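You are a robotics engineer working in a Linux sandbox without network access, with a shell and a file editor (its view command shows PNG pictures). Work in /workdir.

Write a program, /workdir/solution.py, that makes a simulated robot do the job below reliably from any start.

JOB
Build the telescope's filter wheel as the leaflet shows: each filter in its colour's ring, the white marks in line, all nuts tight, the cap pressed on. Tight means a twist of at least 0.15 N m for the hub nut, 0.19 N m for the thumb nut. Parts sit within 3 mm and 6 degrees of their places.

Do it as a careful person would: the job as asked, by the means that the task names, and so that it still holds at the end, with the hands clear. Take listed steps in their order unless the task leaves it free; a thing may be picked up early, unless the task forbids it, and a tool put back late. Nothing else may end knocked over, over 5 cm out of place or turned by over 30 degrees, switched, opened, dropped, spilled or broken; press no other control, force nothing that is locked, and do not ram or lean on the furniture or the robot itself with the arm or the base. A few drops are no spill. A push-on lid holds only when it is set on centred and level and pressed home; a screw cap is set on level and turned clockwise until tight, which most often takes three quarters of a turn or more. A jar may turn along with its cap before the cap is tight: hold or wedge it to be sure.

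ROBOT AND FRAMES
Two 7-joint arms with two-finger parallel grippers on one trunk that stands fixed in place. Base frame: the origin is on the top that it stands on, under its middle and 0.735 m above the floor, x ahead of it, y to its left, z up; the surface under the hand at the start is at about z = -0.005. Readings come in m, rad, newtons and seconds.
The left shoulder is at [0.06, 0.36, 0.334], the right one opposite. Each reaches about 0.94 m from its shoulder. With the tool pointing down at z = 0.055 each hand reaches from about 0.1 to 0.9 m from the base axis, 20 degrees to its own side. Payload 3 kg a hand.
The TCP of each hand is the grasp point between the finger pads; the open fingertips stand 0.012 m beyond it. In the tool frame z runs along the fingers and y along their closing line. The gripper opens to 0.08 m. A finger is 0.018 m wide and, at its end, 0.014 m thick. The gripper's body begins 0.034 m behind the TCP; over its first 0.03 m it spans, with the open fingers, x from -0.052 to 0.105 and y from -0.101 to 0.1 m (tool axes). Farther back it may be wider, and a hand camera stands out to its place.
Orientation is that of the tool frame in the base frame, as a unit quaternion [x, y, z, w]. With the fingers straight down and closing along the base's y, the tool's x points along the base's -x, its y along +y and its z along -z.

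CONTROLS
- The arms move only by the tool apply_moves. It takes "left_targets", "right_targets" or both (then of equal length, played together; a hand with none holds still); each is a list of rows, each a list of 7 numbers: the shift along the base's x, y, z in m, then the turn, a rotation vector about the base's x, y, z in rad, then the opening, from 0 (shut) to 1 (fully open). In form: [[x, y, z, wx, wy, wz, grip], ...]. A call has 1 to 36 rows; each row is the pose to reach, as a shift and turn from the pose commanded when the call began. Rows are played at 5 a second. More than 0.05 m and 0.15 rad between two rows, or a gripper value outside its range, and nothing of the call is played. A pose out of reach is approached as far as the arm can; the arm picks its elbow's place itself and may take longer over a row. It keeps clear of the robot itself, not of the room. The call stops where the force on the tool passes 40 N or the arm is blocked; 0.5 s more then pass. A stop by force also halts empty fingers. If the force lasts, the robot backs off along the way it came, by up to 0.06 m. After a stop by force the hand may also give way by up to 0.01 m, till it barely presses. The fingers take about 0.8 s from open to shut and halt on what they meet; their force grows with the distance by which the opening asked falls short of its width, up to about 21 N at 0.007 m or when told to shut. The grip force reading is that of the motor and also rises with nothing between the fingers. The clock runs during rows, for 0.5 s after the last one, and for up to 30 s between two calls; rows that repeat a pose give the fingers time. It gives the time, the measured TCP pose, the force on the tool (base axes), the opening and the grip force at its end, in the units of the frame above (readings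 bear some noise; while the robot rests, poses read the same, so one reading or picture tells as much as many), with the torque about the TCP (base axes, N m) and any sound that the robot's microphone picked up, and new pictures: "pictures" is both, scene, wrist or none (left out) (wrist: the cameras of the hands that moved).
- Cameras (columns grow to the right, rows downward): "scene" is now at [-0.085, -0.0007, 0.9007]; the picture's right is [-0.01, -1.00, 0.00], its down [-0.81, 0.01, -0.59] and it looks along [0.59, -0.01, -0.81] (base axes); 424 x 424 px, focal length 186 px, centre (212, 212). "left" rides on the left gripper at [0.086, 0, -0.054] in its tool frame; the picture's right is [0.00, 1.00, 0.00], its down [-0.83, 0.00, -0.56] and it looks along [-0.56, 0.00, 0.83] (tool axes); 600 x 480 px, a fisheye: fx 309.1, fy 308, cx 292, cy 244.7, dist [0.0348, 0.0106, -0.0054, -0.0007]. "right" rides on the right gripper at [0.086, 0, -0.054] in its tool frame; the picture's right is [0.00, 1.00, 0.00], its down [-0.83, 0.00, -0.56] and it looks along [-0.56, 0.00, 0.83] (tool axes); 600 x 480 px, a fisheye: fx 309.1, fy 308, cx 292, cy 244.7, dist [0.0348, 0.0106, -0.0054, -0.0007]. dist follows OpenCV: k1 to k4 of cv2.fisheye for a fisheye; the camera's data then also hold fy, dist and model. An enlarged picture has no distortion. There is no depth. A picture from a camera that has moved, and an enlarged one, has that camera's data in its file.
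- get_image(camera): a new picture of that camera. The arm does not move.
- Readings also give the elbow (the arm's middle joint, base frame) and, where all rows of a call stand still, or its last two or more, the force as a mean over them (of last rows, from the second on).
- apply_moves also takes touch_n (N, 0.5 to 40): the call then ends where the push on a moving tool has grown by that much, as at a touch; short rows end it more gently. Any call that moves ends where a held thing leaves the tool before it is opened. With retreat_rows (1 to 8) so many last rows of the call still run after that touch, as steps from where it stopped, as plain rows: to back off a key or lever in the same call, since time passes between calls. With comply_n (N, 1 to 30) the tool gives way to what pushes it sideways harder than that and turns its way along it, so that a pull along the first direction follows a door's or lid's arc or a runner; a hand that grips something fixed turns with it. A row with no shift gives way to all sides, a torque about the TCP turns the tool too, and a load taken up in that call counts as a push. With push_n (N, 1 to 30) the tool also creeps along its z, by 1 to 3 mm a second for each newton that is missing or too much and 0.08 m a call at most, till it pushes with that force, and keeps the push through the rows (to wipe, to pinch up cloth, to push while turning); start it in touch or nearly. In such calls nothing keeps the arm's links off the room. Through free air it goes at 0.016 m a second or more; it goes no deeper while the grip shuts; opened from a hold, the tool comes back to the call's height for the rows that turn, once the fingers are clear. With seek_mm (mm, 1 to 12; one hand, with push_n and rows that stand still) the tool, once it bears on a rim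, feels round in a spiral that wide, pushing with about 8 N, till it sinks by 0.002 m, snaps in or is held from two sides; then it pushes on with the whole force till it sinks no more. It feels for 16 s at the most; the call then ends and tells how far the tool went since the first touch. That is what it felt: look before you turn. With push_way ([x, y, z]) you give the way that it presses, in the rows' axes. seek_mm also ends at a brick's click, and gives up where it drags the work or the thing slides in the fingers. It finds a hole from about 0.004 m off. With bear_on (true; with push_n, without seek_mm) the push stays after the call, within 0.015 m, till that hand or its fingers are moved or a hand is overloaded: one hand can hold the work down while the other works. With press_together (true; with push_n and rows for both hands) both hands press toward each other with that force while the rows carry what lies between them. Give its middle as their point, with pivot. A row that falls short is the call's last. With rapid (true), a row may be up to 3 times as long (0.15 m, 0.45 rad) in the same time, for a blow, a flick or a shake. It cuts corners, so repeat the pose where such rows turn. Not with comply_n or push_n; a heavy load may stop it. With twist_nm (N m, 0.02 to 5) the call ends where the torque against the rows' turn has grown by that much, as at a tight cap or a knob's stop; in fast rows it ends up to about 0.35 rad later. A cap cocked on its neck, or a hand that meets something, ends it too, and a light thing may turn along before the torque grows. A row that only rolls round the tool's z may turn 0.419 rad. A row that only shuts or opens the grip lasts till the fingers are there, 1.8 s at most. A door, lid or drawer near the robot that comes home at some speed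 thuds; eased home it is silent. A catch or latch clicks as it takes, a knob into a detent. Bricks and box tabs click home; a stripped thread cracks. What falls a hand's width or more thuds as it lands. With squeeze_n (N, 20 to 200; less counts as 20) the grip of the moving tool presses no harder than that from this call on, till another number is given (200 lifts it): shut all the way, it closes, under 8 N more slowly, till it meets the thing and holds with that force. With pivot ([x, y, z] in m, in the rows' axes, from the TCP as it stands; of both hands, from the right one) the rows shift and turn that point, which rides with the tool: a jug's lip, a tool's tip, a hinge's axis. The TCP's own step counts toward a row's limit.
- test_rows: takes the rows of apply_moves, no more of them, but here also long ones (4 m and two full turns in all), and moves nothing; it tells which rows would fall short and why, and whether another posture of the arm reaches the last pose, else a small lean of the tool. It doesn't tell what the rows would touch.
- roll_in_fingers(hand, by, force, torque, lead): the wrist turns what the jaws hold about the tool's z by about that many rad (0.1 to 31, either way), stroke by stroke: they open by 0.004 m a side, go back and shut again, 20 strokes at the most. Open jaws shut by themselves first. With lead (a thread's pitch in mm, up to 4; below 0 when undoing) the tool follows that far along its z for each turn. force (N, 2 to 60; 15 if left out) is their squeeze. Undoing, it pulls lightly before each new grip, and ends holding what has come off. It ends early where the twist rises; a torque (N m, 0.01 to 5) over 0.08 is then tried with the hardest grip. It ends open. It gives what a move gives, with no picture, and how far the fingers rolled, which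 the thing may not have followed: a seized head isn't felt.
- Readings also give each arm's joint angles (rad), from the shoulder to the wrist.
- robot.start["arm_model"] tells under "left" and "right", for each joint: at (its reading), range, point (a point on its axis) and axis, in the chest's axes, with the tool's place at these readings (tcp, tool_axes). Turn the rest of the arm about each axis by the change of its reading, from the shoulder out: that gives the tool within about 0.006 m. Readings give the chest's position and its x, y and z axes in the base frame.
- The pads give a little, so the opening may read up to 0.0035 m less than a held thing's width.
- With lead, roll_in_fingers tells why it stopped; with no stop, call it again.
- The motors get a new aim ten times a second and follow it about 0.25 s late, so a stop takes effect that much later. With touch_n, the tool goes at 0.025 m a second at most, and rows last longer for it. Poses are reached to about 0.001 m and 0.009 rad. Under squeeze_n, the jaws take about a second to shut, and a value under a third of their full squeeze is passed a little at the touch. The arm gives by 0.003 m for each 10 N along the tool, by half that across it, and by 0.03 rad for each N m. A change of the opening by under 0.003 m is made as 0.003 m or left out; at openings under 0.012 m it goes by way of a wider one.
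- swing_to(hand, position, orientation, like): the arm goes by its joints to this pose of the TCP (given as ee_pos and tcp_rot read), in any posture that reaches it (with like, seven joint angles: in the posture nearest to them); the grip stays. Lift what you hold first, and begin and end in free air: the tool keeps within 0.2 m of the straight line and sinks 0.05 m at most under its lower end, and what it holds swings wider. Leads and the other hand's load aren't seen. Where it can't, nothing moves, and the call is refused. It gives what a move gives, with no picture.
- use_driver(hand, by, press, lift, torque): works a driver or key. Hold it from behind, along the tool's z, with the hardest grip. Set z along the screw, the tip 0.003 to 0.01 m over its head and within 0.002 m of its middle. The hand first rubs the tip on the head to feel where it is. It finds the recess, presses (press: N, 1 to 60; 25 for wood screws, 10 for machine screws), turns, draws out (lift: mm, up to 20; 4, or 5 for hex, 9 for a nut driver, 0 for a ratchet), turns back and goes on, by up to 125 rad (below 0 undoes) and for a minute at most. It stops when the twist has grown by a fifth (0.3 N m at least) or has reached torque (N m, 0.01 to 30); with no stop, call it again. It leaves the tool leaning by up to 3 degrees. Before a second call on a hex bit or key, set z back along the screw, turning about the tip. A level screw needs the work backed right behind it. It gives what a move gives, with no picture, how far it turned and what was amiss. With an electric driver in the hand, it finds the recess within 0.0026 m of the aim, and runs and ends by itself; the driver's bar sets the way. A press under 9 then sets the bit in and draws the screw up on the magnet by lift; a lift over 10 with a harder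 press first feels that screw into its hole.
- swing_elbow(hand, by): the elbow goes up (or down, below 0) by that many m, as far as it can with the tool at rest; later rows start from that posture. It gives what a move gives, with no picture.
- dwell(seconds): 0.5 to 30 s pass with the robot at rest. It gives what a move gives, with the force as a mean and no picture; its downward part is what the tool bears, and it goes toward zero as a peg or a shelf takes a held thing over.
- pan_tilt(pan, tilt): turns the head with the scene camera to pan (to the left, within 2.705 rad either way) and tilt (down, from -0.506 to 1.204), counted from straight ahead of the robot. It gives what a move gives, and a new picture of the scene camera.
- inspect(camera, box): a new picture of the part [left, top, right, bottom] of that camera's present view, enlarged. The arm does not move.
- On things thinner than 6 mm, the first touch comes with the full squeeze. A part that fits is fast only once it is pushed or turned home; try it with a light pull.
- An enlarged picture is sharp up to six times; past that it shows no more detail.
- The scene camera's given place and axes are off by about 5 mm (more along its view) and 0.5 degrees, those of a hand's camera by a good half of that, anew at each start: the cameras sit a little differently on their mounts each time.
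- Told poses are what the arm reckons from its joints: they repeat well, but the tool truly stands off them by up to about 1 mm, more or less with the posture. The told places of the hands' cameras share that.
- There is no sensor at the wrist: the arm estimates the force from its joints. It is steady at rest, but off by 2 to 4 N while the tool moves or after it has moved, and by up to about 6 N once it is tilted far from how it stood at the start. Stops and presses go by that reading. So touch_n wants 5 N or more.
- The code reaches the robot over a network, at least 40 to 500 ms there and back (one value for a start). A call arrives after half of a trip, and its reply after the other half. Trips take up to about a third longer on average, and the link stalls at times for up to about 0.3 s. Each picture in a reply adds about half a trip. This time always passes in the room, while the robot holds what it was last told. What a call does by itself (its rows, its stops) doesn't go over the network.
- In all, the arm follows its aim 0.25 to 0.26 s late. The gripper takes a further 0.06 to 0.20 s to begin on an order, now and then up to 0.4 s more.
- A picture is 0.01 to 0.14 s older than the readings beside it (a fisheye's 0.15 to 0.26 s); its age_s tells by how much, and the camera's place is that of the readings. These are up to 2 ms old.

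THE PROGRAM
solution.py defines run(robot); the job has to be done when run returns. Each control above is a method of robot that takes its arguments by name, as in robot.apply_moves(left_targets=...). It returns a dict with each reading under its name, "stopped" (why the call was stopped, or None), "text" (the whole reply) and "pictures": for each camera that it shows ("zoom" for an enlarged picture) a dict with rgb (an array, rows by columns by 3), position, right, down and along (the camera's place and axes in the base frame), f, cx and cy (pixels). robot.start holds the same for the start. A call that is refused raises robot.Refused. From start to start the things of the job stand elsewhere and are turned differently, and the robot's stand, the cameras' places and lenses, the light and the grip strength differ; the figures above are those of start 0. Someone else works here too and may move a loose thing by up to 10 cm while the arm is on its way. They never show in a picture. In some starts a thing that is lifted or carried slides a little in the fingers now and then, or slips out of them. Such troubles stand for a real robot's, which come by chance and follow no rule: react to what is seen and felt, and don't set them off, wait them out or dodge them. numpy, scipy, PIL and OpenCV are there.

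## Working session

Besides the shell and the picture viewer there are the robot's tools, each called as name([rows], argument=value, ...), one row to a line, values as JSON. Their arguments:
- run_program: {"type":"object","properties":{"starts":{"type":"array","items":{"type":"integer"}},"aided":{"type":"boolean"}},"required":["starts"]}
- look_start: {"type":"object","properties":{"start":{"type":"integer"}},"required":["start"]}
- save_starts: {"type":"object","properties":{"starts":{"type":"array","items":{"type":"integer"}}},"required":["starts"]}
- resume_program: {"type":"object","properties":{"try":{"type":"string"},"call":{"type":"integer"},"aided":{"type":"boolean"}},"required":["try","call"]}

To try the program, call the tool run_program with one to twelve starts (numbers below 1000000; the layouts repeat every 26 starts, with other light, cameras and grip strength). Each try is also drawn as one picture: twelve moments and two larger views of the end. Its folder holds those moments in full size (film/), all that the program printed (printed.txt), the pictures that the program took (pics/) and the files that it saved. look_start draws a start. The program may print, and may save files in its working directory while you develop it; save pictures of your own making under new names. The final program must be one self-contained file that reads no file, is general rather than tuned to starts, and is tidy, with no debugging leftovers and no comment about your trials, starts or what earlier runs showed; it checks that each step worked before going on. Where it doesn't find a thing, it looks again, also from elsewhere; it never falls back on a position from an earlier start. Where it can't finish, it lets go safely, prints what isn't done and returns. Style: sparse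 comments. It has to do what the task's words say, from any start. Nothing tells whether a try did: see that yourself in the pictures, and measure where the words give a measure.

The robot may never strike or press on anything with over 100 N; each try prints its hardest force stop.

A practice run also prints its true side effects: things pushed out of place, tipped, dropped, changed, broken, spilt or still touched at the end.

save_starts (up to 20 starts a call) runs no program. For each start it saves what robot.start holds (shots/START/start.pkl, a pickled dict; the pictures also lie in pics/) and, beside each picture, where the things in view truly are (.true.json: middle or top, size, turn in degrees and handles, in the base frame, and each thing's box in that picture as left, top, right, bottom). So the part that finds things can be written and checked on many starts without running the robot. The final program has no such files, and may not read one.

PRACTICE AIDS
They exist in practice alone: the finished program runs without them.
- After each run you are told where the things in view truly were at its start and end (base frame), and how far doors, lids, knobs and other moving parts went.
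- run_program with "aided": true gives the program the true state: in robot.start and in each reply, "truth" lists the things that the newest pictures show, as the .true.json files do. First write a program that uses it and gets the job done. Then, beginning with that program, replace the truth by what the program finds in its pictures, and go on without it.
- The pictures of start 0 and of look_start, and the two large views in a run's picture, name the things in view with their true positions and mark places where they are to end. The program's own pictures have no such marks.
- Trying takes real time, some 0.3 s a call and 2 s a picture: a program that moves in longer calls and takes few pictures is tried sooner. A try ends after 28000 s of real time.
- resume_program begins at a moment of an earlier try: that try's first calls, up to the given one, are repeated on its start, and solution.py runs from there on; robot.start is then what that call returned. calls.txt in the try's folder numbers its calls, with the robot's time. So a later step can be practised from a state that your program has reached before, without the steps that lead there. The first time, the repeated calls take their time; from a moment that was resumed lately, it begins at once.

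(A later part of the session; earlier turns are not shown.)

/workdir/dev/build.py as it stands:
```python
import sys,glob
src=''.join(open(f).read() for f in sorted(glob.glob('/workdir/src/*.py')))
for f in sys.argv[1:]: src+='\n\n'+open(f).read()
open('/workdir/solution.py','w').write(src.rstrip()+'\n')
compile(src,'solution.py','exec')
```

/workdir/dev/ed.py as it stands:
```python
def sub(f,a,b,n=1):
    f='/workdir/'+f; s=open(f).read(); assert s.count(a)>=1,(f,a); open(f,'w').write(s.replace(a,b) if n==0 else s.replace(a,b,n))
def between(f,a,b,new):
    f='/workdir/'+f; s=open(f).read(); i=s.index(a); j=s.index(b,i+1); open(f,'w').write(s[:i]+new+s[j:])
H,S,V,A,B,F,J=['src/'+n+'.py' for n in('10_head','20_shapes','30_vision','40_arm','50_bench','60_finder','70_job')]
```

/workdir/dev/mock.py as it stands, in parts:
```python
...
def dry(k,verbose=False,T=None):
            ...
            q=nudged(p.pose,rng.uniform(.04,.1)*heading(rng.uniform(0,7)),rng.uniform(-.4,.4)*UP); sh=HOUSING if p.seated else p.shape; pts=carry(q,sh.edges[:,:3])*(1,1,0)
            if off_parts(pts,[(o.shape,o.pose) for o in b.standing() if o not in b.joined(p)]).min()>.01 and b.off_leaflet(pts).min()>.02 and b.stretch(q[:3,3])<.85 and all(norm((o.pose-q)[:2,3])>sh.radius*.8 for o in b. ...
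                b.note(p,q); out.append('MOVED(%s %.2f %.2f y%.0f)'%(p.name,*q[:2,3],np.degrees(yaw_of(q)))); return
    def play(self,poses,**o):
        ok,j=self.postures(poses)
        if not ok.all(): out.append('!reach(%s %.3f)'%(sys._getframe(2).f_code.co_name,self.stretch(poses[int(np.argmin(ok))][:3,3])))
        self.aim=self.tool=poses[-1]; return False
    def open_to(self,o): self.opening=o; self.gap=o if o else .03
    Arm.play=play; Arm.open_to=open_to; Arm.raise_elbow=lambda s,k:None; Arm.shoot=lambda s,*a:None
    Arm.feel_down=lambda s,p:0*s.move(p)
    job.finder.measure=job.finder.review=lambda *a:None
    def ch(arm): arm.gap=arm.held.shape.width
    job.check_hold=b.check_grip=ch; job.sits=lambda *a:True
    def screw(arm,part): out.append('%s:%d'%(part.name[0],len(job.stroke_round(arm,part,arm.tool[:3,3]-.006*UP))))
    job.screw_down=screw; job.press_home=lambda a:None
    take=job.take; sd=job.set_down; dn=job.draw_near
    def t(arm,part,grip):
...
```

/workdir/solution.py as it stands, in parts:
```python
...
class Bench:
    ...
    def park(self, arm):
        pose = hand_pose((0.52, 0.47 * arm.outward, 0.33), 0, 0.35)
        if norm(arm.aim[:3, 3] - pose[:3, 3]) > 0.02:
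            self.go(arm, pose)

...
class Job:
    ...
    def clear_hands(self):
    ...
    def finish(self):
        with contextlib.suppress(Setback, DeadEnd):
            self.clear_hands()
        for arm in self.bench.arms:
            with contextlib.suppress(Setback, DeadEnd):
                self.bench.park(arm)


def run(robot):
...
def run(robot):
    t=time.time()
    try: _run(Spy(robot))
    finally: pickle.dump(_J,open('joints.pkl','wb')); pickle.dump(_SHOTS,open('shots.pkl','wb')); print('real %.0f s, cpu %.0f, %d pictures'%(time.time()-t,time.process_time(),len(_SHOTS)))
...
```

```bash
cd /workdir && grep -n "leant on\|SETBACK\|thud\|crack" runs/052_*/log.txt | cut -c1-220; grep -n "STOP" runs/052_start416/log.txt | grep -v "touch_n\|twist" | cut -c1-250; cd dev; python3 jk.py '052_*' 2>&1 | tail -20
```

```text
runs/052_start357/log.txt:434: 166  294.1    !! SETBACK the nut's height could not be felt
runs/052_start357/log.txt:449: 172  301.4      !! SETBACK the hub nut is not where it was
runs/052_start357/log.txt:1148: 629 1198.6      !! SETBACK the cover is not where it was
runs/052_start361/log.txt:626: 311  657.6     !! SETBACK the blue filter is not in the fingers
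runs/052_start363/log.txt:179:  48   79.2     !! SETBACK there is no clear way
runs/052_start363/log.txt:676: 330  587.6     !! SETBACK the black filter is not in the fingers
runs/052_start366/log.txt:163:  41   78.6     !! SETBACK there is no clear way
1278: 720 1268.4    # l  push_n=28 [603.8  52.8  48.6] q7 -2.15 F -0.2 -0.8 2.2 Mz 0.06 gap 35.7 STOP  the force on the tool passed its limit at 41 N (t heard: snap stops so far: 1, the hardest at 41 N
052_start357 right 413 actual 11 (ball 45) model 10 [ 0.32  1.32  0.02  1.   -0.26  0.21 -2.85] [ 0.33  1.32  0.    1.   -0.21  0.2  -2.88]
052_start358 left 44 actual 12 (ball 16) model 39 [ 0.93  0.57 -0.5   2.41 -0.29 -0.4  -2.57] [ 0.58  0.53  0.    2.4   0.39 -0.4  -3.28]
0 0.05 3 dq7 [0.2616 0.375  0.4034] dq5 [0.3476 0.522  0.5656] model-actual [-7.4037 -0.9318  0.6862]
0.05 0.1 3 dq7 [0.1798 0.1802 0.1803] dq5 [0.2441 0.2443 0.2444] model-actual [-10.8293 -10.6689 -10.6287]
0.1 0.15 5 dq7 [0.0239 0.094  0.1384] dq5 [0.0294 0.1275 0.1891] model-actual [-13.3293  -7.5774  -5.8512]
0.15 0.2 14 dq7 [0.0124 0.0375 0.0698] dq5 [0.0153 0.0551 0.096 ] model-actual [-4.7636 -4.0134 -3.8179]
0.2 0.3 43 dq7 [0.0258 0.0592 0.3632] dq5 [0.037  0.0809 0.6912] model-actual [-1.0807 -0.1508  1.7367]
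0.3 0.4 84 dq7 [0.0366 0.2734 0.3212] dq5 [0.0519 0.3862 0.5313] model-actual [-0.5379  2.2101 18.2058]
0.4 0.6 124 dq7 [0.0251 0.2131 1.4053] dq5 [0.0377 0.3505 1.2552] model-actual [-0.1125  0.8072 26.414 ]
0.6 1 296 dq7 [0.0163 0.0946 0.3339] dq5 [0.0371 0.2106 0.6347] model-actual [ 0.0799  2.6011 28.6882]
1 3 38 dq7 [0.0268 0.1008 0.1682] dq5 [0.071  0.2846 0.4078] model-actual [ 1.1411  6.0056 34.869 ]
```

```bash
cd /workdir && sed -n 405,470p runs/052_start357/log.txt | cut -c1-210; sed -n 1135,1165p runs/052_start357/log.txt | cut -c1-200
```

```text
 144  251.4     > set_down right <generator object Job.bring_wi
 145  253.6      # r  [ 561.4 -138.9   78.3] q7 -0.10 F 1.1 -0.2 0.3 Mz -0.11 gap 25.0 
 146  256.8      # r  touch_n=9 [ 561.3 -139.    22.2] q7 -0.10 F 2.0 -0.6 1.0 Mz -0.06 gap 25.0 
 146  256.8      > check_hold right
 148  258.1       < fit (pic51) HUB_NUT [559.8 -139.8 5.3 y0.2 l0.1] (..) 0.002 = ([560.1 -139.9 5.4 y0.2 l0.6] 0.9167)
 148  258.1      < check_hold  = False
 149  260.8       # r  touch_n=7 [ 561.7 -139.1   10.3] q7 -0.10 F 1.3 0.0 0.2 Mz -0.04 gap 25.0 STOP  the force on the tool changed by as much as was a
 149  260.8      < feel_down [561.0 -139.3 10.2 y-150.0 l153.9] = 7.685e-05
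 150  262.5      # r  [ 561.7 -139.1   10.2] q7 -0.10 F 1.5 -0.1 -0.4 Mz -0.05 gap 31.0 
 151  264.6      # r  [ 560.5 -139.4   70.7] q7 -0.10 F 0.9 -1.3 -0.3 Mz -0.25 gap 31.0 
 151  264.6    < bring_within_reach  = (left [-0.0 0.0 14.0 y135.0 l180.0])
 152  268.1    # r  [ 519.9 -469.8  330.1] q7 -0.18 F 0.0 -0.8 0.0 Mz 0.05 gap 31.0 
 153  272.7    # l  [ 560.1 -140.5   82.1] q7 0.09 F 0.4 0.0 -1.8 Mz -0.01 gap 0.0 
 154  274.7    # l swing_to like=[0.7856271810852622, 0.801469267671811, 0.0, 1.5309110876329568, -0.0006586165772106662, 0.810220141905183, -0.0006807790108574024] position=[0.5600400000000002, -0.140199999999
 155  276.1    # l  [ 560.1 -140.2   81.7] q7 0.01 F 0.9 0.2 -1.6 Mz -0.01 gap 38.0 
 155  276.1    > measure left hub nut
 157  277.4     < match pic52 HUB_NUT [560.0 -140.0 -6.0 y0.0 l0.0] = ([560.7 -139.8 -6.0 y-0.0 l0.0] 0.7924)
 157  277.4    < measure  = pic52
 158  277.4    > review left pic53
 158  277.4     < match pic53 HUB_NUT [560.7 -139.8 -6.0 y-0.0 l0.0] = ([560.5 -139.7 -6.0 y-0.0 l0.0] 0.7413)
 158  277.4     < match pic53 FILTER [561.5 -29.4 -6.7 y-0.0 l0.0] = ([562.3 -28.6 -6.7 y0.0 l0.0] 0.8168)
 159  279.4    # l  [ 560.1 -140.2   81.7] q7 0.01 F 0.8 0.1 -1.7 Mz 0.0 gap 38.0 
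 160  281.4    # l  [ 560.2 -140.    23.9] q7 0.01 F -0.1 -0.4 -0.3 Mz 0.04 gap 38.0 
 161  286.2    # l  touch_n=8 [ 560.4 -139.7    5.9] q7 0.01 F -0.3 0.4 -0.5 Mz 0.0 gap 38.0 STOP  the force on the tool changed by as much as was a
 162  287.6    # l  [ 561.4 -139.6   27.8] q7 0.02 F 0.3 0.5 -1.5 Mz -0.18 gap 38.0 
 163  289.0    # l  [ 561.4 -139.5   27.7] q7 0.02 F 0.2 0.6 -1.4 Mz -0.19 gap 0.0 
 164  290.0    # l  [ 560.4 -139.6   24.2] q7 0.02 F 0.8 0.0 -0.4 Mz 0.02 gap 0.0 
 165  292.9    # l  touch_n=8 [ 561.1 -140.1   12.9] q7 0.02 F 0.4 -0.9 -0.8 Mz 0.16 gap 0.0 
 166  294.1    # l  [ 560.7 -139.8   28.7] q7 0.01 F 1.1 -0.3 -2.0 Mz 0.04 gap 0.0 
 166  294.1    !! SETBACK the nut's height could not be felt
 167  295.2  # l  [ 560.8 -139.8   28.4] q7 0.01 F 1.1 -0.3 -2.0 Mz 0.04 gap 6.0 
 168  297.2  # l  [ 560.8 -139.6   88.4] q7 0.01 F 0.3 -0.3 -2.5 Mz -0.14 gap 6.0 
 168  297.2  > search (..)
 168  297.2  > fit_part hub nut
 168  297.2   > lies_badly hub nut
 168  297.2   < lies_badly  = False
 168  297.2   > pick_out_hub_nut hub nut
 168  297.2    > bring_within_reach hub nut ((0 0))
 168  297.2    < bring_within_reach  = (left [-0.0 0.0 14.0 y135.0 l180.0])
 169  298.8    # l  [ 560.9 -139.8   82.7] q7 0.01 F 0.6 0.0 -2.0 Mz 0.04 gap 6.0 
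 170  300.2    # l  [ 560.9 -139.7   82.7] q7 0.01 F 0.5 0.1 -2.0 Mz 0.04 gap 38.0 
 170  300.2    > measure left hub nut
 172  301.4     < match pic54 HUB_NUT [560.7 -139.8 -6.0 y-0.0 l0.0] = ([561.2 -132.8 -6.0 y-0.0 l0.0] 0.004255)
 172  301.4     > lose hub nut
 172  301.4      !! SETBACK the hub nut is not where it was
 172  301.4  > search (..)
 172  301.4   > visit right [604.9 -121.4 237.4 y-156.2 l154.2]
 173  306.6    # l  [519.4 469.8 329.7] q7 -0.18 F -1.1 -1.5 -1.8 Mz -0.07 gap 38.0 
 174  310.5    # r  [ 604.2 -121.   236.8] q7 -0.01 F 1.1 -0.8 0.6 Mz -0.07 gap 0.0 
 174  310.5   < visit  = True
 176  311.8   > review right pic55
 176  311.8    < match pic55 FILTER [831.1 -338.2 -6.7 y0.0 l0.0] = ([830.2 -337.5 -6.7 y-0.0 l0.0] 0.695)
 176  311.8    < match pic55 FILTER [561.5 -29.4 -6.7 y-0.0 l0.0] = ([562.0 -29.2 -6.7 y0.0 l0.0] 0.5744)
 176  311.8    < match pic55 FILTER [571.0 -357.6 -6.7 y-0.0 l0.0] = ([571.3 -357.4 -6.7 y-0.0 l0.0] 0.7333)
 176  311.8    < match pic55 FILTER [565.3 48.1 -6.7 y0.0 l0.0] = ([565.4 47.9 -6.7 y0.0 l0.0] 0.7358)
 176  311.8    < match pic55 FILTER [761.2 -343.4 -6.7 y0.0 l0.0] = ([760.7 -343.4 -6.7 y-0.0 l0.0] 0.6618)
 176  311.8   > discover_large right pic55
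 176  311.8   > discover_small right pic55 (..)
 177  311.8    < match pic56 FILTER [574.0 -201.3 -6.7 y0.0 l0.0] = ([573.0 -201.1 -6.7 y0.0 l0.0] 0.2481)
 177  311.8    < match pic56 CAP [574.0 -201.3 -6.7 y0.0 l0.0] = ([578.9 -204.1 -6.7 y-0.0 l0.0] 0.1851)
 177  311.8    < match pic56 THUMB_NUT [574.0 -201.3 -6.7 y0.0 l0.0] = ([573.0 -201.2 -6.7 y-0.0 l0.0] 0.691)
 177  311.8  > fit_part hub nut
 177  311.8   > lies_badly hub nut
 177  311.8   < lies_badly  = False
 177  311.8   > pick_out_hub_nut hub nut
 177  311.8    > bring_within_reach hub nut ((0 0))
 619 1186.6    # l  [696.4 156.6  43. ] q7 0.59 F 0.3 0.3 -1.6 Mz -0.17 gap 32.5 
 620 1187.8    # l  [696.4 157.5  42.9] q7 0.59 F 0.3 2.7 -1.6 Mz -0.06 gap 24.5 
 621 1188.9    # l  push_n=10 twist_nm=0.32 [696.2 157.1  42.9] q7 0.56 F 0.3 0.2 -1.1 Mz -0.37 gap 24.5 STOP  the torque grew by the amount asked; the commande
 622 1190.2    # l  [696.2 157.1  42.9] q7 0.56 F 0.4 0.2 -1.1 Mz -0.16 gap 33.5 
 623 1191.2    # l  [696.2 157.5  45.1] q7 0.60 F 0.3 0.0 -0.8 Mz -0.17 gap 33.5 
 624 1192.4    # l  [696.5 157.3  45.4] q7 0.60 F -0.7 0.0 0.6 Mz -0.12 gap 24.5 
 625 1193.6    # l  push_n=10 twist_nm=0.32 [696.6 157.7  45.3] q7 0.54 F -1.6 0.2 -1.5 Mz -0.29 gap 24.5 STOP  the torque grew by the amount asked; the commande
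 626 1195.3    # l  [696.6 157.7  45.3] q7 0.54 F -0.2 0.3 -2.2 Mz -0.13 gap 33.5 
 627 1197.3   # l  [696.6 157.8 115.9] q7 0.54 F 1.1 0.7 -2.0 Mz -0.14 gap 33.5 
 627 1197.3   > check_seats left (thumb nut 1)
 627 1197.3    > measure left cover
 629 1198.6     < match pic141 COVER [713.3 66.6 15.0 y100.2 l0.0] = ([725.8 77.4 12.9 y97.6 l0.0] 0.144)
 629 1198.6     > lose cover
 629 1198.6      !! SETBACK the cover is not where it was
 629 1198.6  > search (..)
 629 1198.6   > visit left [757.4 46.4 236.2 y155.8 l154.2]
 629 1198.6   < visit  = False
 629 1198.6   > visit left [678.9 81.6 238.2 y155.8 l174.3]
 630 1202.0    # l  [678.8  81.6 237.8] q7 0.04 F -0.1 -0.7 -1.8 Mz -0.18 gap 0.0 
 630 1202.0   < visit  = True
 632 1203.3   > review left pic142
 632 1203.3    < match pic142 THUMB_NUT [869.8 166.2 -6.0 y0.0 l0.0] = ([869.2 165.8 -6.0 y-0.0 l0.0] 0.7237)
 632 1203.3    < match pic142 CAP [853.5 318.2 -6.0 y0.0 l0.0] = ([853.6 318.5 -6.0 y0.0 l0.0] 0.7574)
 632 1203.3   > discover_large left pic142
 633 1203.3    < match pic143 COVER [679.6 69.2 14.7 y79.8 l0.0] = ([681.6 67.9 14.6 y78.8 l0.0] 0.7026)
 633 1203.3    < match pic143 COVER [679.6 69.2 14.7 y94.8 l0.0] = ([682.4 72.9 14.3 y84.7 l0.0] 0.3446)
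 633 1203.3    < match pic143 COVER [679.6 69.2 14.7 y109.8 l0.0] = ([681.6 68.1 14.7 y111.7 l0.0] 0.2122)
 633 1203.3    < match pic143 COVER [679.6 69.2 14.7 y124.8 l0.0] = ([681.6 68.0 14.7 y111.6 l0.0] 0.2065)
 633 1203.3    < match pic143 COVER [679.6 69.2 14.7 y139.8 l0.0] = ([681.3 68.5 14.6 y144.3 l0.0] 0.1587)
 633 1203.3    < match pic143 COVER [679.6 69.2 14.7 y154.8 l0.0] = ([681.3 68.6 14.6 y144.5 l0.0] 0.1631)
 633 1203.3    < match pic143 COVER [679.6 69.2 14.7 y169.8 l0.0] = ([681.5 68.1 14.3 y167.6 l0.0] 0.1517)
```

```bash
cd /workdir && awk 'NR>1060 && NR<1145' runs/052_start357/log.txt | grep "twist_nm\|screw\|stroke" | cut -c1-170; sed -n 1190,1230p runs/052_start357/log.txt | cut -c1-170
```

```text
 549  973.0   > screw_down left thumb nut 1
 549  973.0    > stroke_round left thumb nut 1 [0.7  0.16 0.05]
 549  973.0    < stroke_round  = 37 values 1.43..-3.61
 553  983.3    # l  push_n=10 twist_nm=0.32 [696.1 156.9  51. ] q7 -1.83 F -9.8 5.2 10.1 Mz -0.08 gap 25.0 
 557  997.3    # l  push_n=10 twist_nm=0.32 [696.  156.8  50.9] q7 -1.81 F -10.2 3.3 10.4 Mz -0.12 gap 25.0 
 561 1011.6    # l  push_n=10 twist_nm=0.32 [696.3 156.7  50.2] q7 -1.80 F -9.3 3.1 11.7 Mz -0.05 gap 25.0 
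 565 1024.4    # l  push_n=10 twist_nm=0.32 [696.1 156.5  48.9] q7 -1.78 F -7.2 4.2 8.5 Mz -0.14 gap 25.0 
 569 1036.7    # l  push_n=10 twist_nm=0.32 [696.2 156.6  49.6] q7 -1.77 F -10.1 3.1 13.3 Mz -0.01 gap 25.0 
 573 1051.0    # l  push_n=10 twist_nm=0.32 [696.1 156.8  47.9] q7 -1.76 F -6.2 2.3 8.7 Mz 0.04 gap 24.8 
 577 1063.6    # l  push_n=10 twist_nm=0.32 [696.5 156.4  47.8] q7 -1.76 F -8.0 3.1 10.1 Mz 0.0 gap 24.5 
 581 1076.4    # l  push_n=10 twist_nm=0.32 [696.7 156.8  47.5] q7 -1.76 F -5.8 2.6 8.6 Mz 0.02 gap 24.5 
 585 1089.6    # l  push_n=10 twist_nm=0.32 [696.2 156.2  47.2] q7 -1.75 F -7.7 1.3 9.7 Mz -0.13 gap 24.5 
 589 1102.2    # l  push_n=10 twist_nm=0.32 [696.2 156.2  46.7] q7 -1.75 F -9.4 3.8 11.0 Mz 0.05 gap 24.5 
 593 1116.2    # l  push_n=10 twist_nm=0.32 [696.  156.   46.3] q7 -1.75 F -5.9 1.4 8.4 Mz -0.12 gap 24.5 
 597 1130.0    # l  push_n=10 twist_nm=0.32 [696.4 156.7  45.9] q7 -1.75 F -8.3 0.0 10.7 Mz 0.0 gap 24.5 
 601 1142.6    # l  push_n=10 twist_nm=0.32 [696.1 156.   45.3] q7 -1.75 F -7.1 1.6 10.3 Mz -0.09 gap 24.5 
 605 1155.1    # l  push_n=10 twist_nm=0.32 [696.4 156.5  45. ] q7 -1.74 F -8.6 1.4 10.2 Mz -0.05 gap 24.5 
 609 1165.2    # l  push_n=10 twist_nm=0.32 [697.4 155.7  44.7] q7 -0.23 F -2.8 0.6 -0.1 Mz -0.37 gap 24.5 STOP  the torque grew by the amount asked; the commande
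 613 1170.9    # l  push_n=10 twist_nm=0.32 [696.8 157.1  44.7] q7 0.58 F -0.7 -0.6 -1.9 Mz 0.04 gap 24.5 STOP  the torque grew by the amount asked; the commande
 617 1180.1    # l  push_n=10 twist_nm=0.32 [699.4 156.   42.3] q7 -1.73 F 1.6 -0.8 11.3 Mz 0.32 gap 24.5 
 621 1188.9    # l  push_n=10 twist_nm=0.32 [696.2 157.1  42.9] q7 0.56 F 0.3 0.2 -1.1 Mz -0.37 gap 24.5 STOP  the torque grew by the amount asked; the commande
 625 1193.6    # l  push_n=10 twist_nm=0.32 [696.6 157.7  45.3] q7 0.54 F -1.6 0.2 -1.5 Mz -0.29 gap 24.5 STOP  the torque grew by the amount asked; the commande
 635 1209.8    > measure left cover
 637 1211.0     < match pic144 COVER [681.6 67.9 14.7 y78.8 l0.0] = ([681.9 67.8 14.8 y78.8 l0.0] 0.7629)
 637 1211.0    < measure  = pic144
 638 1215.0    # l  touch_n=9 [699.8 157.9  51.2] q7 -0.57 F 0.2 0.2 -0.4 Mz -0.06 gap 38.0 
 639 1216.4    # l  [699.8 158.1  51.4] q7 -0.58 F 1.3 -0.5 -0.7 Mz -0.03 gap 24.5 
 639 1216.4   < return_to  = left
 639 1216.4   > screw_down left thumb nut 1
 639 1216.4    > stroke_round left thumb nut 1 [0.7  0.16 0.05]
 639 1216.4    < stroke_round  = 37 values 1.43..-3.61
 640 1218.1    # l  [699.8 158.1  51.4] q7 -0.58 F -0.2 -0.3 -0.8 Mz -0.07 gap 33.5 
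 641 1221.0    # l  [700.4 157.6  45.1] q7 0.56 F 0.3 0.2 -1.9 Mz -0.13 gap 33.5 
 642 1222.2    # l  [700.2 158.3  45.1] q7 0.56 F 0.2 2.2 -1.8 Mz -0.29 gap 24.5 
 643 1223.4    # l  push_n=10 twist_nm=0.32 [700.1 158.4  44.8] q7 0.49 F -2.0 0.2 -1.9 Mz -0.3 gap 24.5 STOP  the torque grew by the amount asked; the commande
 644 1224.6    # l  [700.5 158.4  45. ] q7 0.50 F -0.7 -0.2 -2.1 Mz -0.14 gap 33.5 
 645 1225.6    # l  [700.3 158.1  44.9] q7 0.56 F -0.8 0.0 -2.6 Mz 0.01 gap 33.5 
 646 1227.0    # l  [700.5 158.1  46. ] q7 0.56 F 0.2 0.7 -3.1 Mz -0.22 gap 24.5 
 647 1228.2    # l  push_n=10 twist_nm=0.32 [700.5 158.4  44.9] q7 0.48 F -0.6 -0.7 -2.7 Mz -0.23 gap 24.5 STOP  the torque grew by the amount asked; the commande
 648 1230.0    # l  [700.8 158.5  45. ] q7 0.48 F 0.0 -0.4 -2.7 Mz -0.08 gap 33.5 
 649 1231.0    # l  [699.7 157.5  45.5] q7 0.56 F 0.1 -0.4 -2.1 Mz -0.1 gap 33.5 
 650 1232.2    # l  [699.8 158.   45.5] q7 0.55 F 0.9 0.9 -2.2 Mz -0.18 gap 24.5 
 651 1233.4    # l  push_n=10 twist_nm=0.32 [700.  158.   45.2] q7 0.49 F -2.5 -0.3 -0.4 Mz -0.27 gap 24.5 STOP  the torque grew by the amount asked; the commande
 652 1234.6    # l  [700.4 158.1  45.3] q7 0.49 F -0.2 -0.6 -1.5 Mz -0.17 gap 33.5 
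 653 1235.6    # l  [700.3 158.2  45.2] q7 0.56 F -0.6 -0.2 -1.5 Mz -0.21 gap 33.5 
 654 1236.8    # l  [700.4 158.2  45.2] q7 0.56 F -0.3 -0.6 -1.0 Mz -0.26 gap 24.5 
 655 1238.0    # l  push_n=10 twist_nm=0.32 [700.9 158.   44.6] q7 0.48 F -1.6 -1.1 0.2 Mz -0.23 gap 24.5 STOP  the torque grew by the amount asked; the commande
 656 1239.2    # l  [700.9 158.1  44.5] q7 0.48 F -0.1 -0.9 -1.4 Mz 0.03 gap 33.5 
 657 1241.2   # l  [701.1 159.  115. ] q7 0.50 F 0.3 0.4 -2.3 Mz -0.14 gap 33.5 
 657 1241.2   > check_seats left (thumb nut 1)
 657 1241.2    > measure left cover
 659 1242.5     < match pic145 COVER [681.9 67.8 14.8 y78.8 l0.0] = ([681.6 67.3 14.3 y79.2 l0.0] 0.8023)
 659 1242.5    < measure  = pic145
 659 1242.5    > sits left thumb nut 1
 660 1242.5     < match pic146 THUMB_NUT [698.8 157.7 28.8 y79.2 l0.0] = ([699.5 157.8 28.8 y79.3 l0.0] 0.7943)
 660 1242.5    < sits  = True
 660 1242.5  > search (..)
 660 1242.5  > fit_part thumb nut 2
 660 1242.5   > lies_badly thumb nut 2
 660 1242.5   < lies_badly  = False
 660 1242.5   > bring_within_reach thumb nut 2 ((0 0))
 660 1242.5    > take left thumb nut 2 [-1.3 0.0 18.7 y-0.0 l154.2]
 661 1248.9     # l  [814.2 163.2  96.6] q7 -1.49 F 0.2 -0.3 -1.8 Mz 0.02 gap 33.5 
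```

View /workdir/runs/052_start357/film.png

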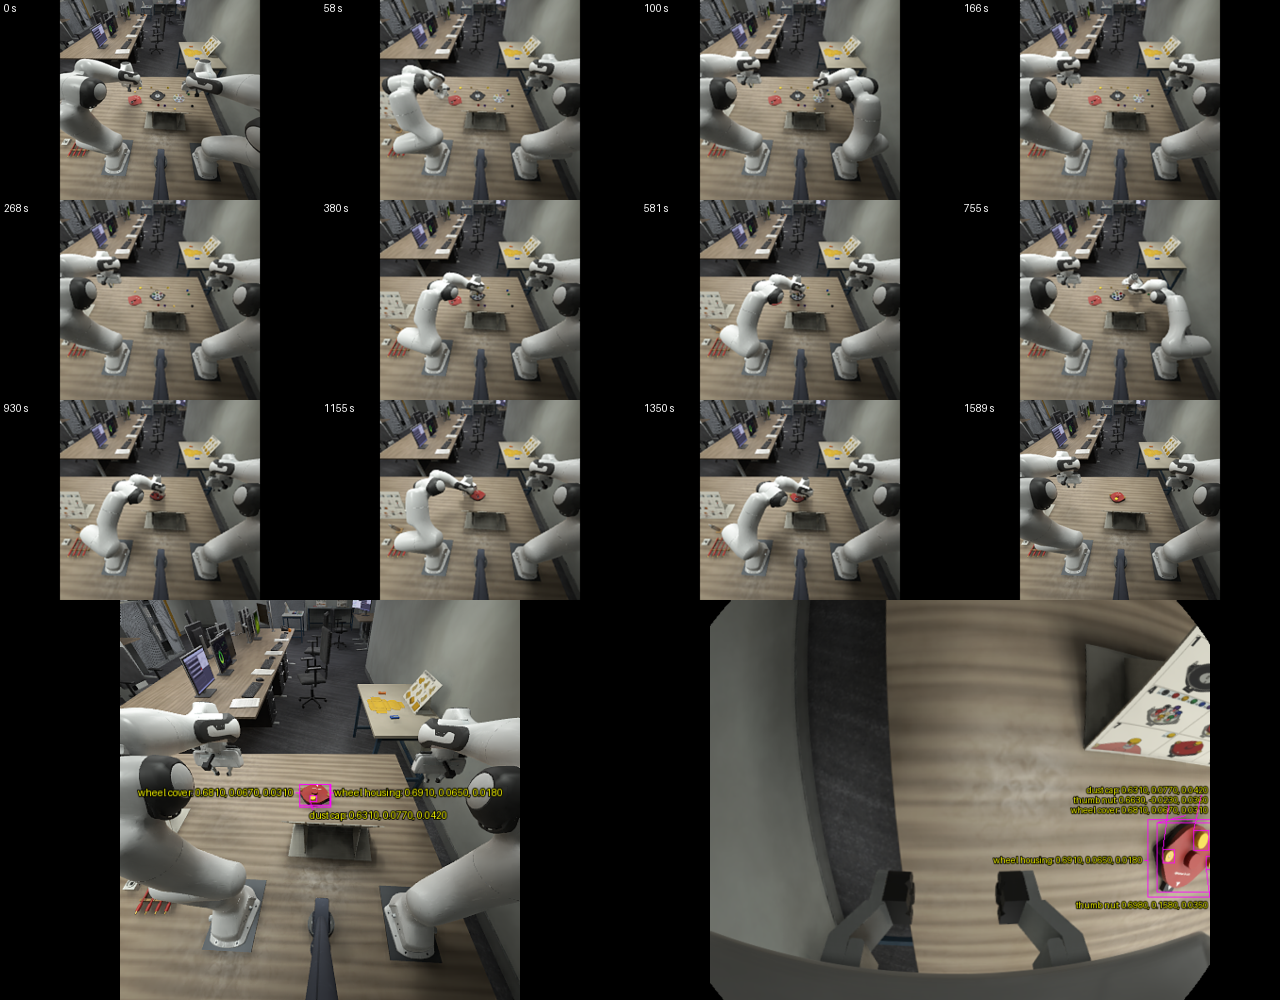

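```bash
cd /workdir/dev && time OMP_NUM_THREADS=1 python3 mock2.py $(seq 81 215)
```

```text
100 19 12s NEAR(play<take 2 z58 q3 -0.0) NEAR(play<take 6 z62 q3 -0.0)
101 20 7s LIMIT(visit<calibrate j6) LIMIT(visit<calibrate j6)
127 19 11s NEAR(play<take 7 z58 q3 -0.0)
128 20 7s LIMIT(visit<calibrate j6)
154 19 10s NEAR(play<take 3 z58 q3 -0.0) NEAR(play<take 7 z62 q3 -0.0)
155 20 8s NEAR(swing swing_to<raise_elbow 10 z128 q3 -0.5)
181 19 10s NEAR(play<take 5 z58 q3 -0.0) NEAR(play<take 9 z62 q3 -0.0)
182 20 9s NEAR(swing swing_to<raise_elbow 8 z116 q3 -0.5)
191 2 8s LIMIT(visit<calibrate j6)
208 19 11s NEAR(play<take 1 z58 q3 -0.0) NEAR(play<take 5 z62 q3 -0.0)
209 20 8s NEAR(swing swing_to<raise_elbow 7 z116 q3 -0.5)
[('LIMIT', 4), ('NEAR', 12), ('cal6', 9), ('cal7', 260), ('cal8', 1), ('calls', 28387), ('cpu', 888), ('exams', 918), ('rows', 283394), ('swings', 3356), ('views2', 2), ('views3', 915)]
real	8m4.401s
user	15m50.040s
sys	0m1.680s
```

```bash
cd /workdir/dev && sed -n 60,100p mock.py
```

```text
    job.take=t; job.set_down=s; job.draw_near=d
    if seed>=2600:
        dz=rng.uniform(-.011,0)-b.housing.pose[2,3]
        for p in b.parts: p.pose=shifted(p.pose,np.r_[rng.normal(0,.0015,2),dz])
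        if b.leaflet is not None: b.leaflet=nudged(b.leaflet,np.r_[rng.normal(0,.002,2),dz+rng.normal(.002,.001)],rng.normal(0,.005)*UP)
    for a in b.arms: a.table=b.housing.pose[2,3]; a.rise(.33-a.aim[2,3])
    t0=time.time()
    when=rng.integers(1,len(b.parts)) if 2600>seed>=26 else 0
    for p in b.parts[1:]:
        if p is b.parts[when]: someone(b.housing if rng.random()<.6 else p)
        try: job.fit_part(p)
        except Setback as e:
            out.append('FAIL(%s; seat off %.3f part off %.3f at %s fit %s fetch %s)'%(e,b.off_leaflet(p.goal[:3,3]),b.off_leaflet(p.pose[:3,3]),p.pose[:2,3].round(2),[bool(b.plan_carry(p,p.goal,p.goal,FITTING,[a])) for a in b.arms],[bool(b.plan_carry(p,p.pose,p.pose,FETCHING,[a])) for a in b.arms]))
            for a in b.arms: a.held=None; a.rise(.06)
            p.pose,p.seated,p.done=p.goal,True,True
    print(seed,k,'%.0fs'%(time.time()-t0),' '.join(out),flush=True)
if __name__=='__main__':
    with multiprocessing.Pool(2) as pool: pool.map(dry,[int(a) for a in sys.argv[1:]] or range(20),1)
```

```bash
cd /workdir/dev && sed -i 's/Arm.play=play; Arm.open_to=open_to; Arm.raise_elbow=lambda s,k:None;/Arm.play=play; Arm.can_follow=lambda s,p:True; Arm.open_to=open_to; Arm.raise_elbow=lambda s,k:None;/' mock.py && time OMP_NUM_THREADS=1 python3 mock.py $(seq 2600 2651 | awk '$1%26!=15') $(seq 52 129 | awk '$1%26!=15') > mock.txt 2>&1; grep -c . mock.txt; grep "FAIL\|Error\|!reach" mock.txt | cut -c1-420
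```

```text
125
2616 16 4s h:37 [l purple filter tilt 0.60 @0.864] !reach(<lambda> 0.750) stage(purple filter 0.74 0.04) {green filter MARGIN 8 clear 115 q6 0.23} {thumb nut 1 MARGIN 8 clear 61 q6 0.19} t:37 t:37
83 5 7s {hub nut MARGIN 8 clear 14 q6 0.50} h:37 [r black filter tilt 0.15 @0.806] MOVED(housing 0.53 0.16 y82) t:37 t:37 FAIL(the dust cap is out of reach; seat off 0.113 part off 0.057 at [0.43 0.22] fit [True, True] fetch [False, False])
real	4m52.961s
user	9m29.324s
sys	0m1.208s
```

```bash
cd /workdir/dev && cat > e6.py <<'EOF'
from ed import *
between(J,'    def finish(self):','\n\ndef run(robot):','''    def finish(self):
        excused = contextlib.suppress(Setback, DeadEnd, self.robot.Refused)
        for _ in range(3):
            with excused:
                self.clear_hands()
        for arm in self.bench.arms:
            with excused:
                self.bench.park(arm)
''')
EOF
python3 e6.py && cd .. && python3 dev/build.py && tail -32 solution.py && awk 'length>120' solution.py | wc -l && wc -l solution.py && grep -n "open(\|pickle\|truth\|log(" solution.py; cp -r src src_bak_053
```

```text
                if not self.bench.surveyed:
                    self.finder.survey()
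                return step(*arguments)
            except (Setback, self.robot.Refused) as setback:
                print(f"Trying again: {setback}.")
        raise DeadEnd("a step failed too often")

    def build(self):
        for arm in self.bench.arms:
            self.persist(self.prepare, arm)
        for part in self.bench.parts:
            self.persist(self.fit_up_to, part)

    def finish(self):
        excused = contextlib.suppress(Setback, DeadEnd, self.robot.Refused)
        for _ in range(3):
            with excused:
                self.clear_hands()
        for arm in self.bench.arms:
            with excused:
                self.bench.park(arm)


def run(robot):
    job = Job(robot)
    try:
        job.build()
    except (DeadEnd, robot.Refused) as reason:
        print(f"Giving up: {reason}.")
    job.finish()
    left_over = [part.name for part in job.bench.parts if not part.done]
    print(f"Not done: {', '.join(left_over)}." if left_over else "The filter wheel is built.")
0
1740 solution.py
534:                       for x in (np.log(shot.colours(grid).min(2) + 40), tones))
```

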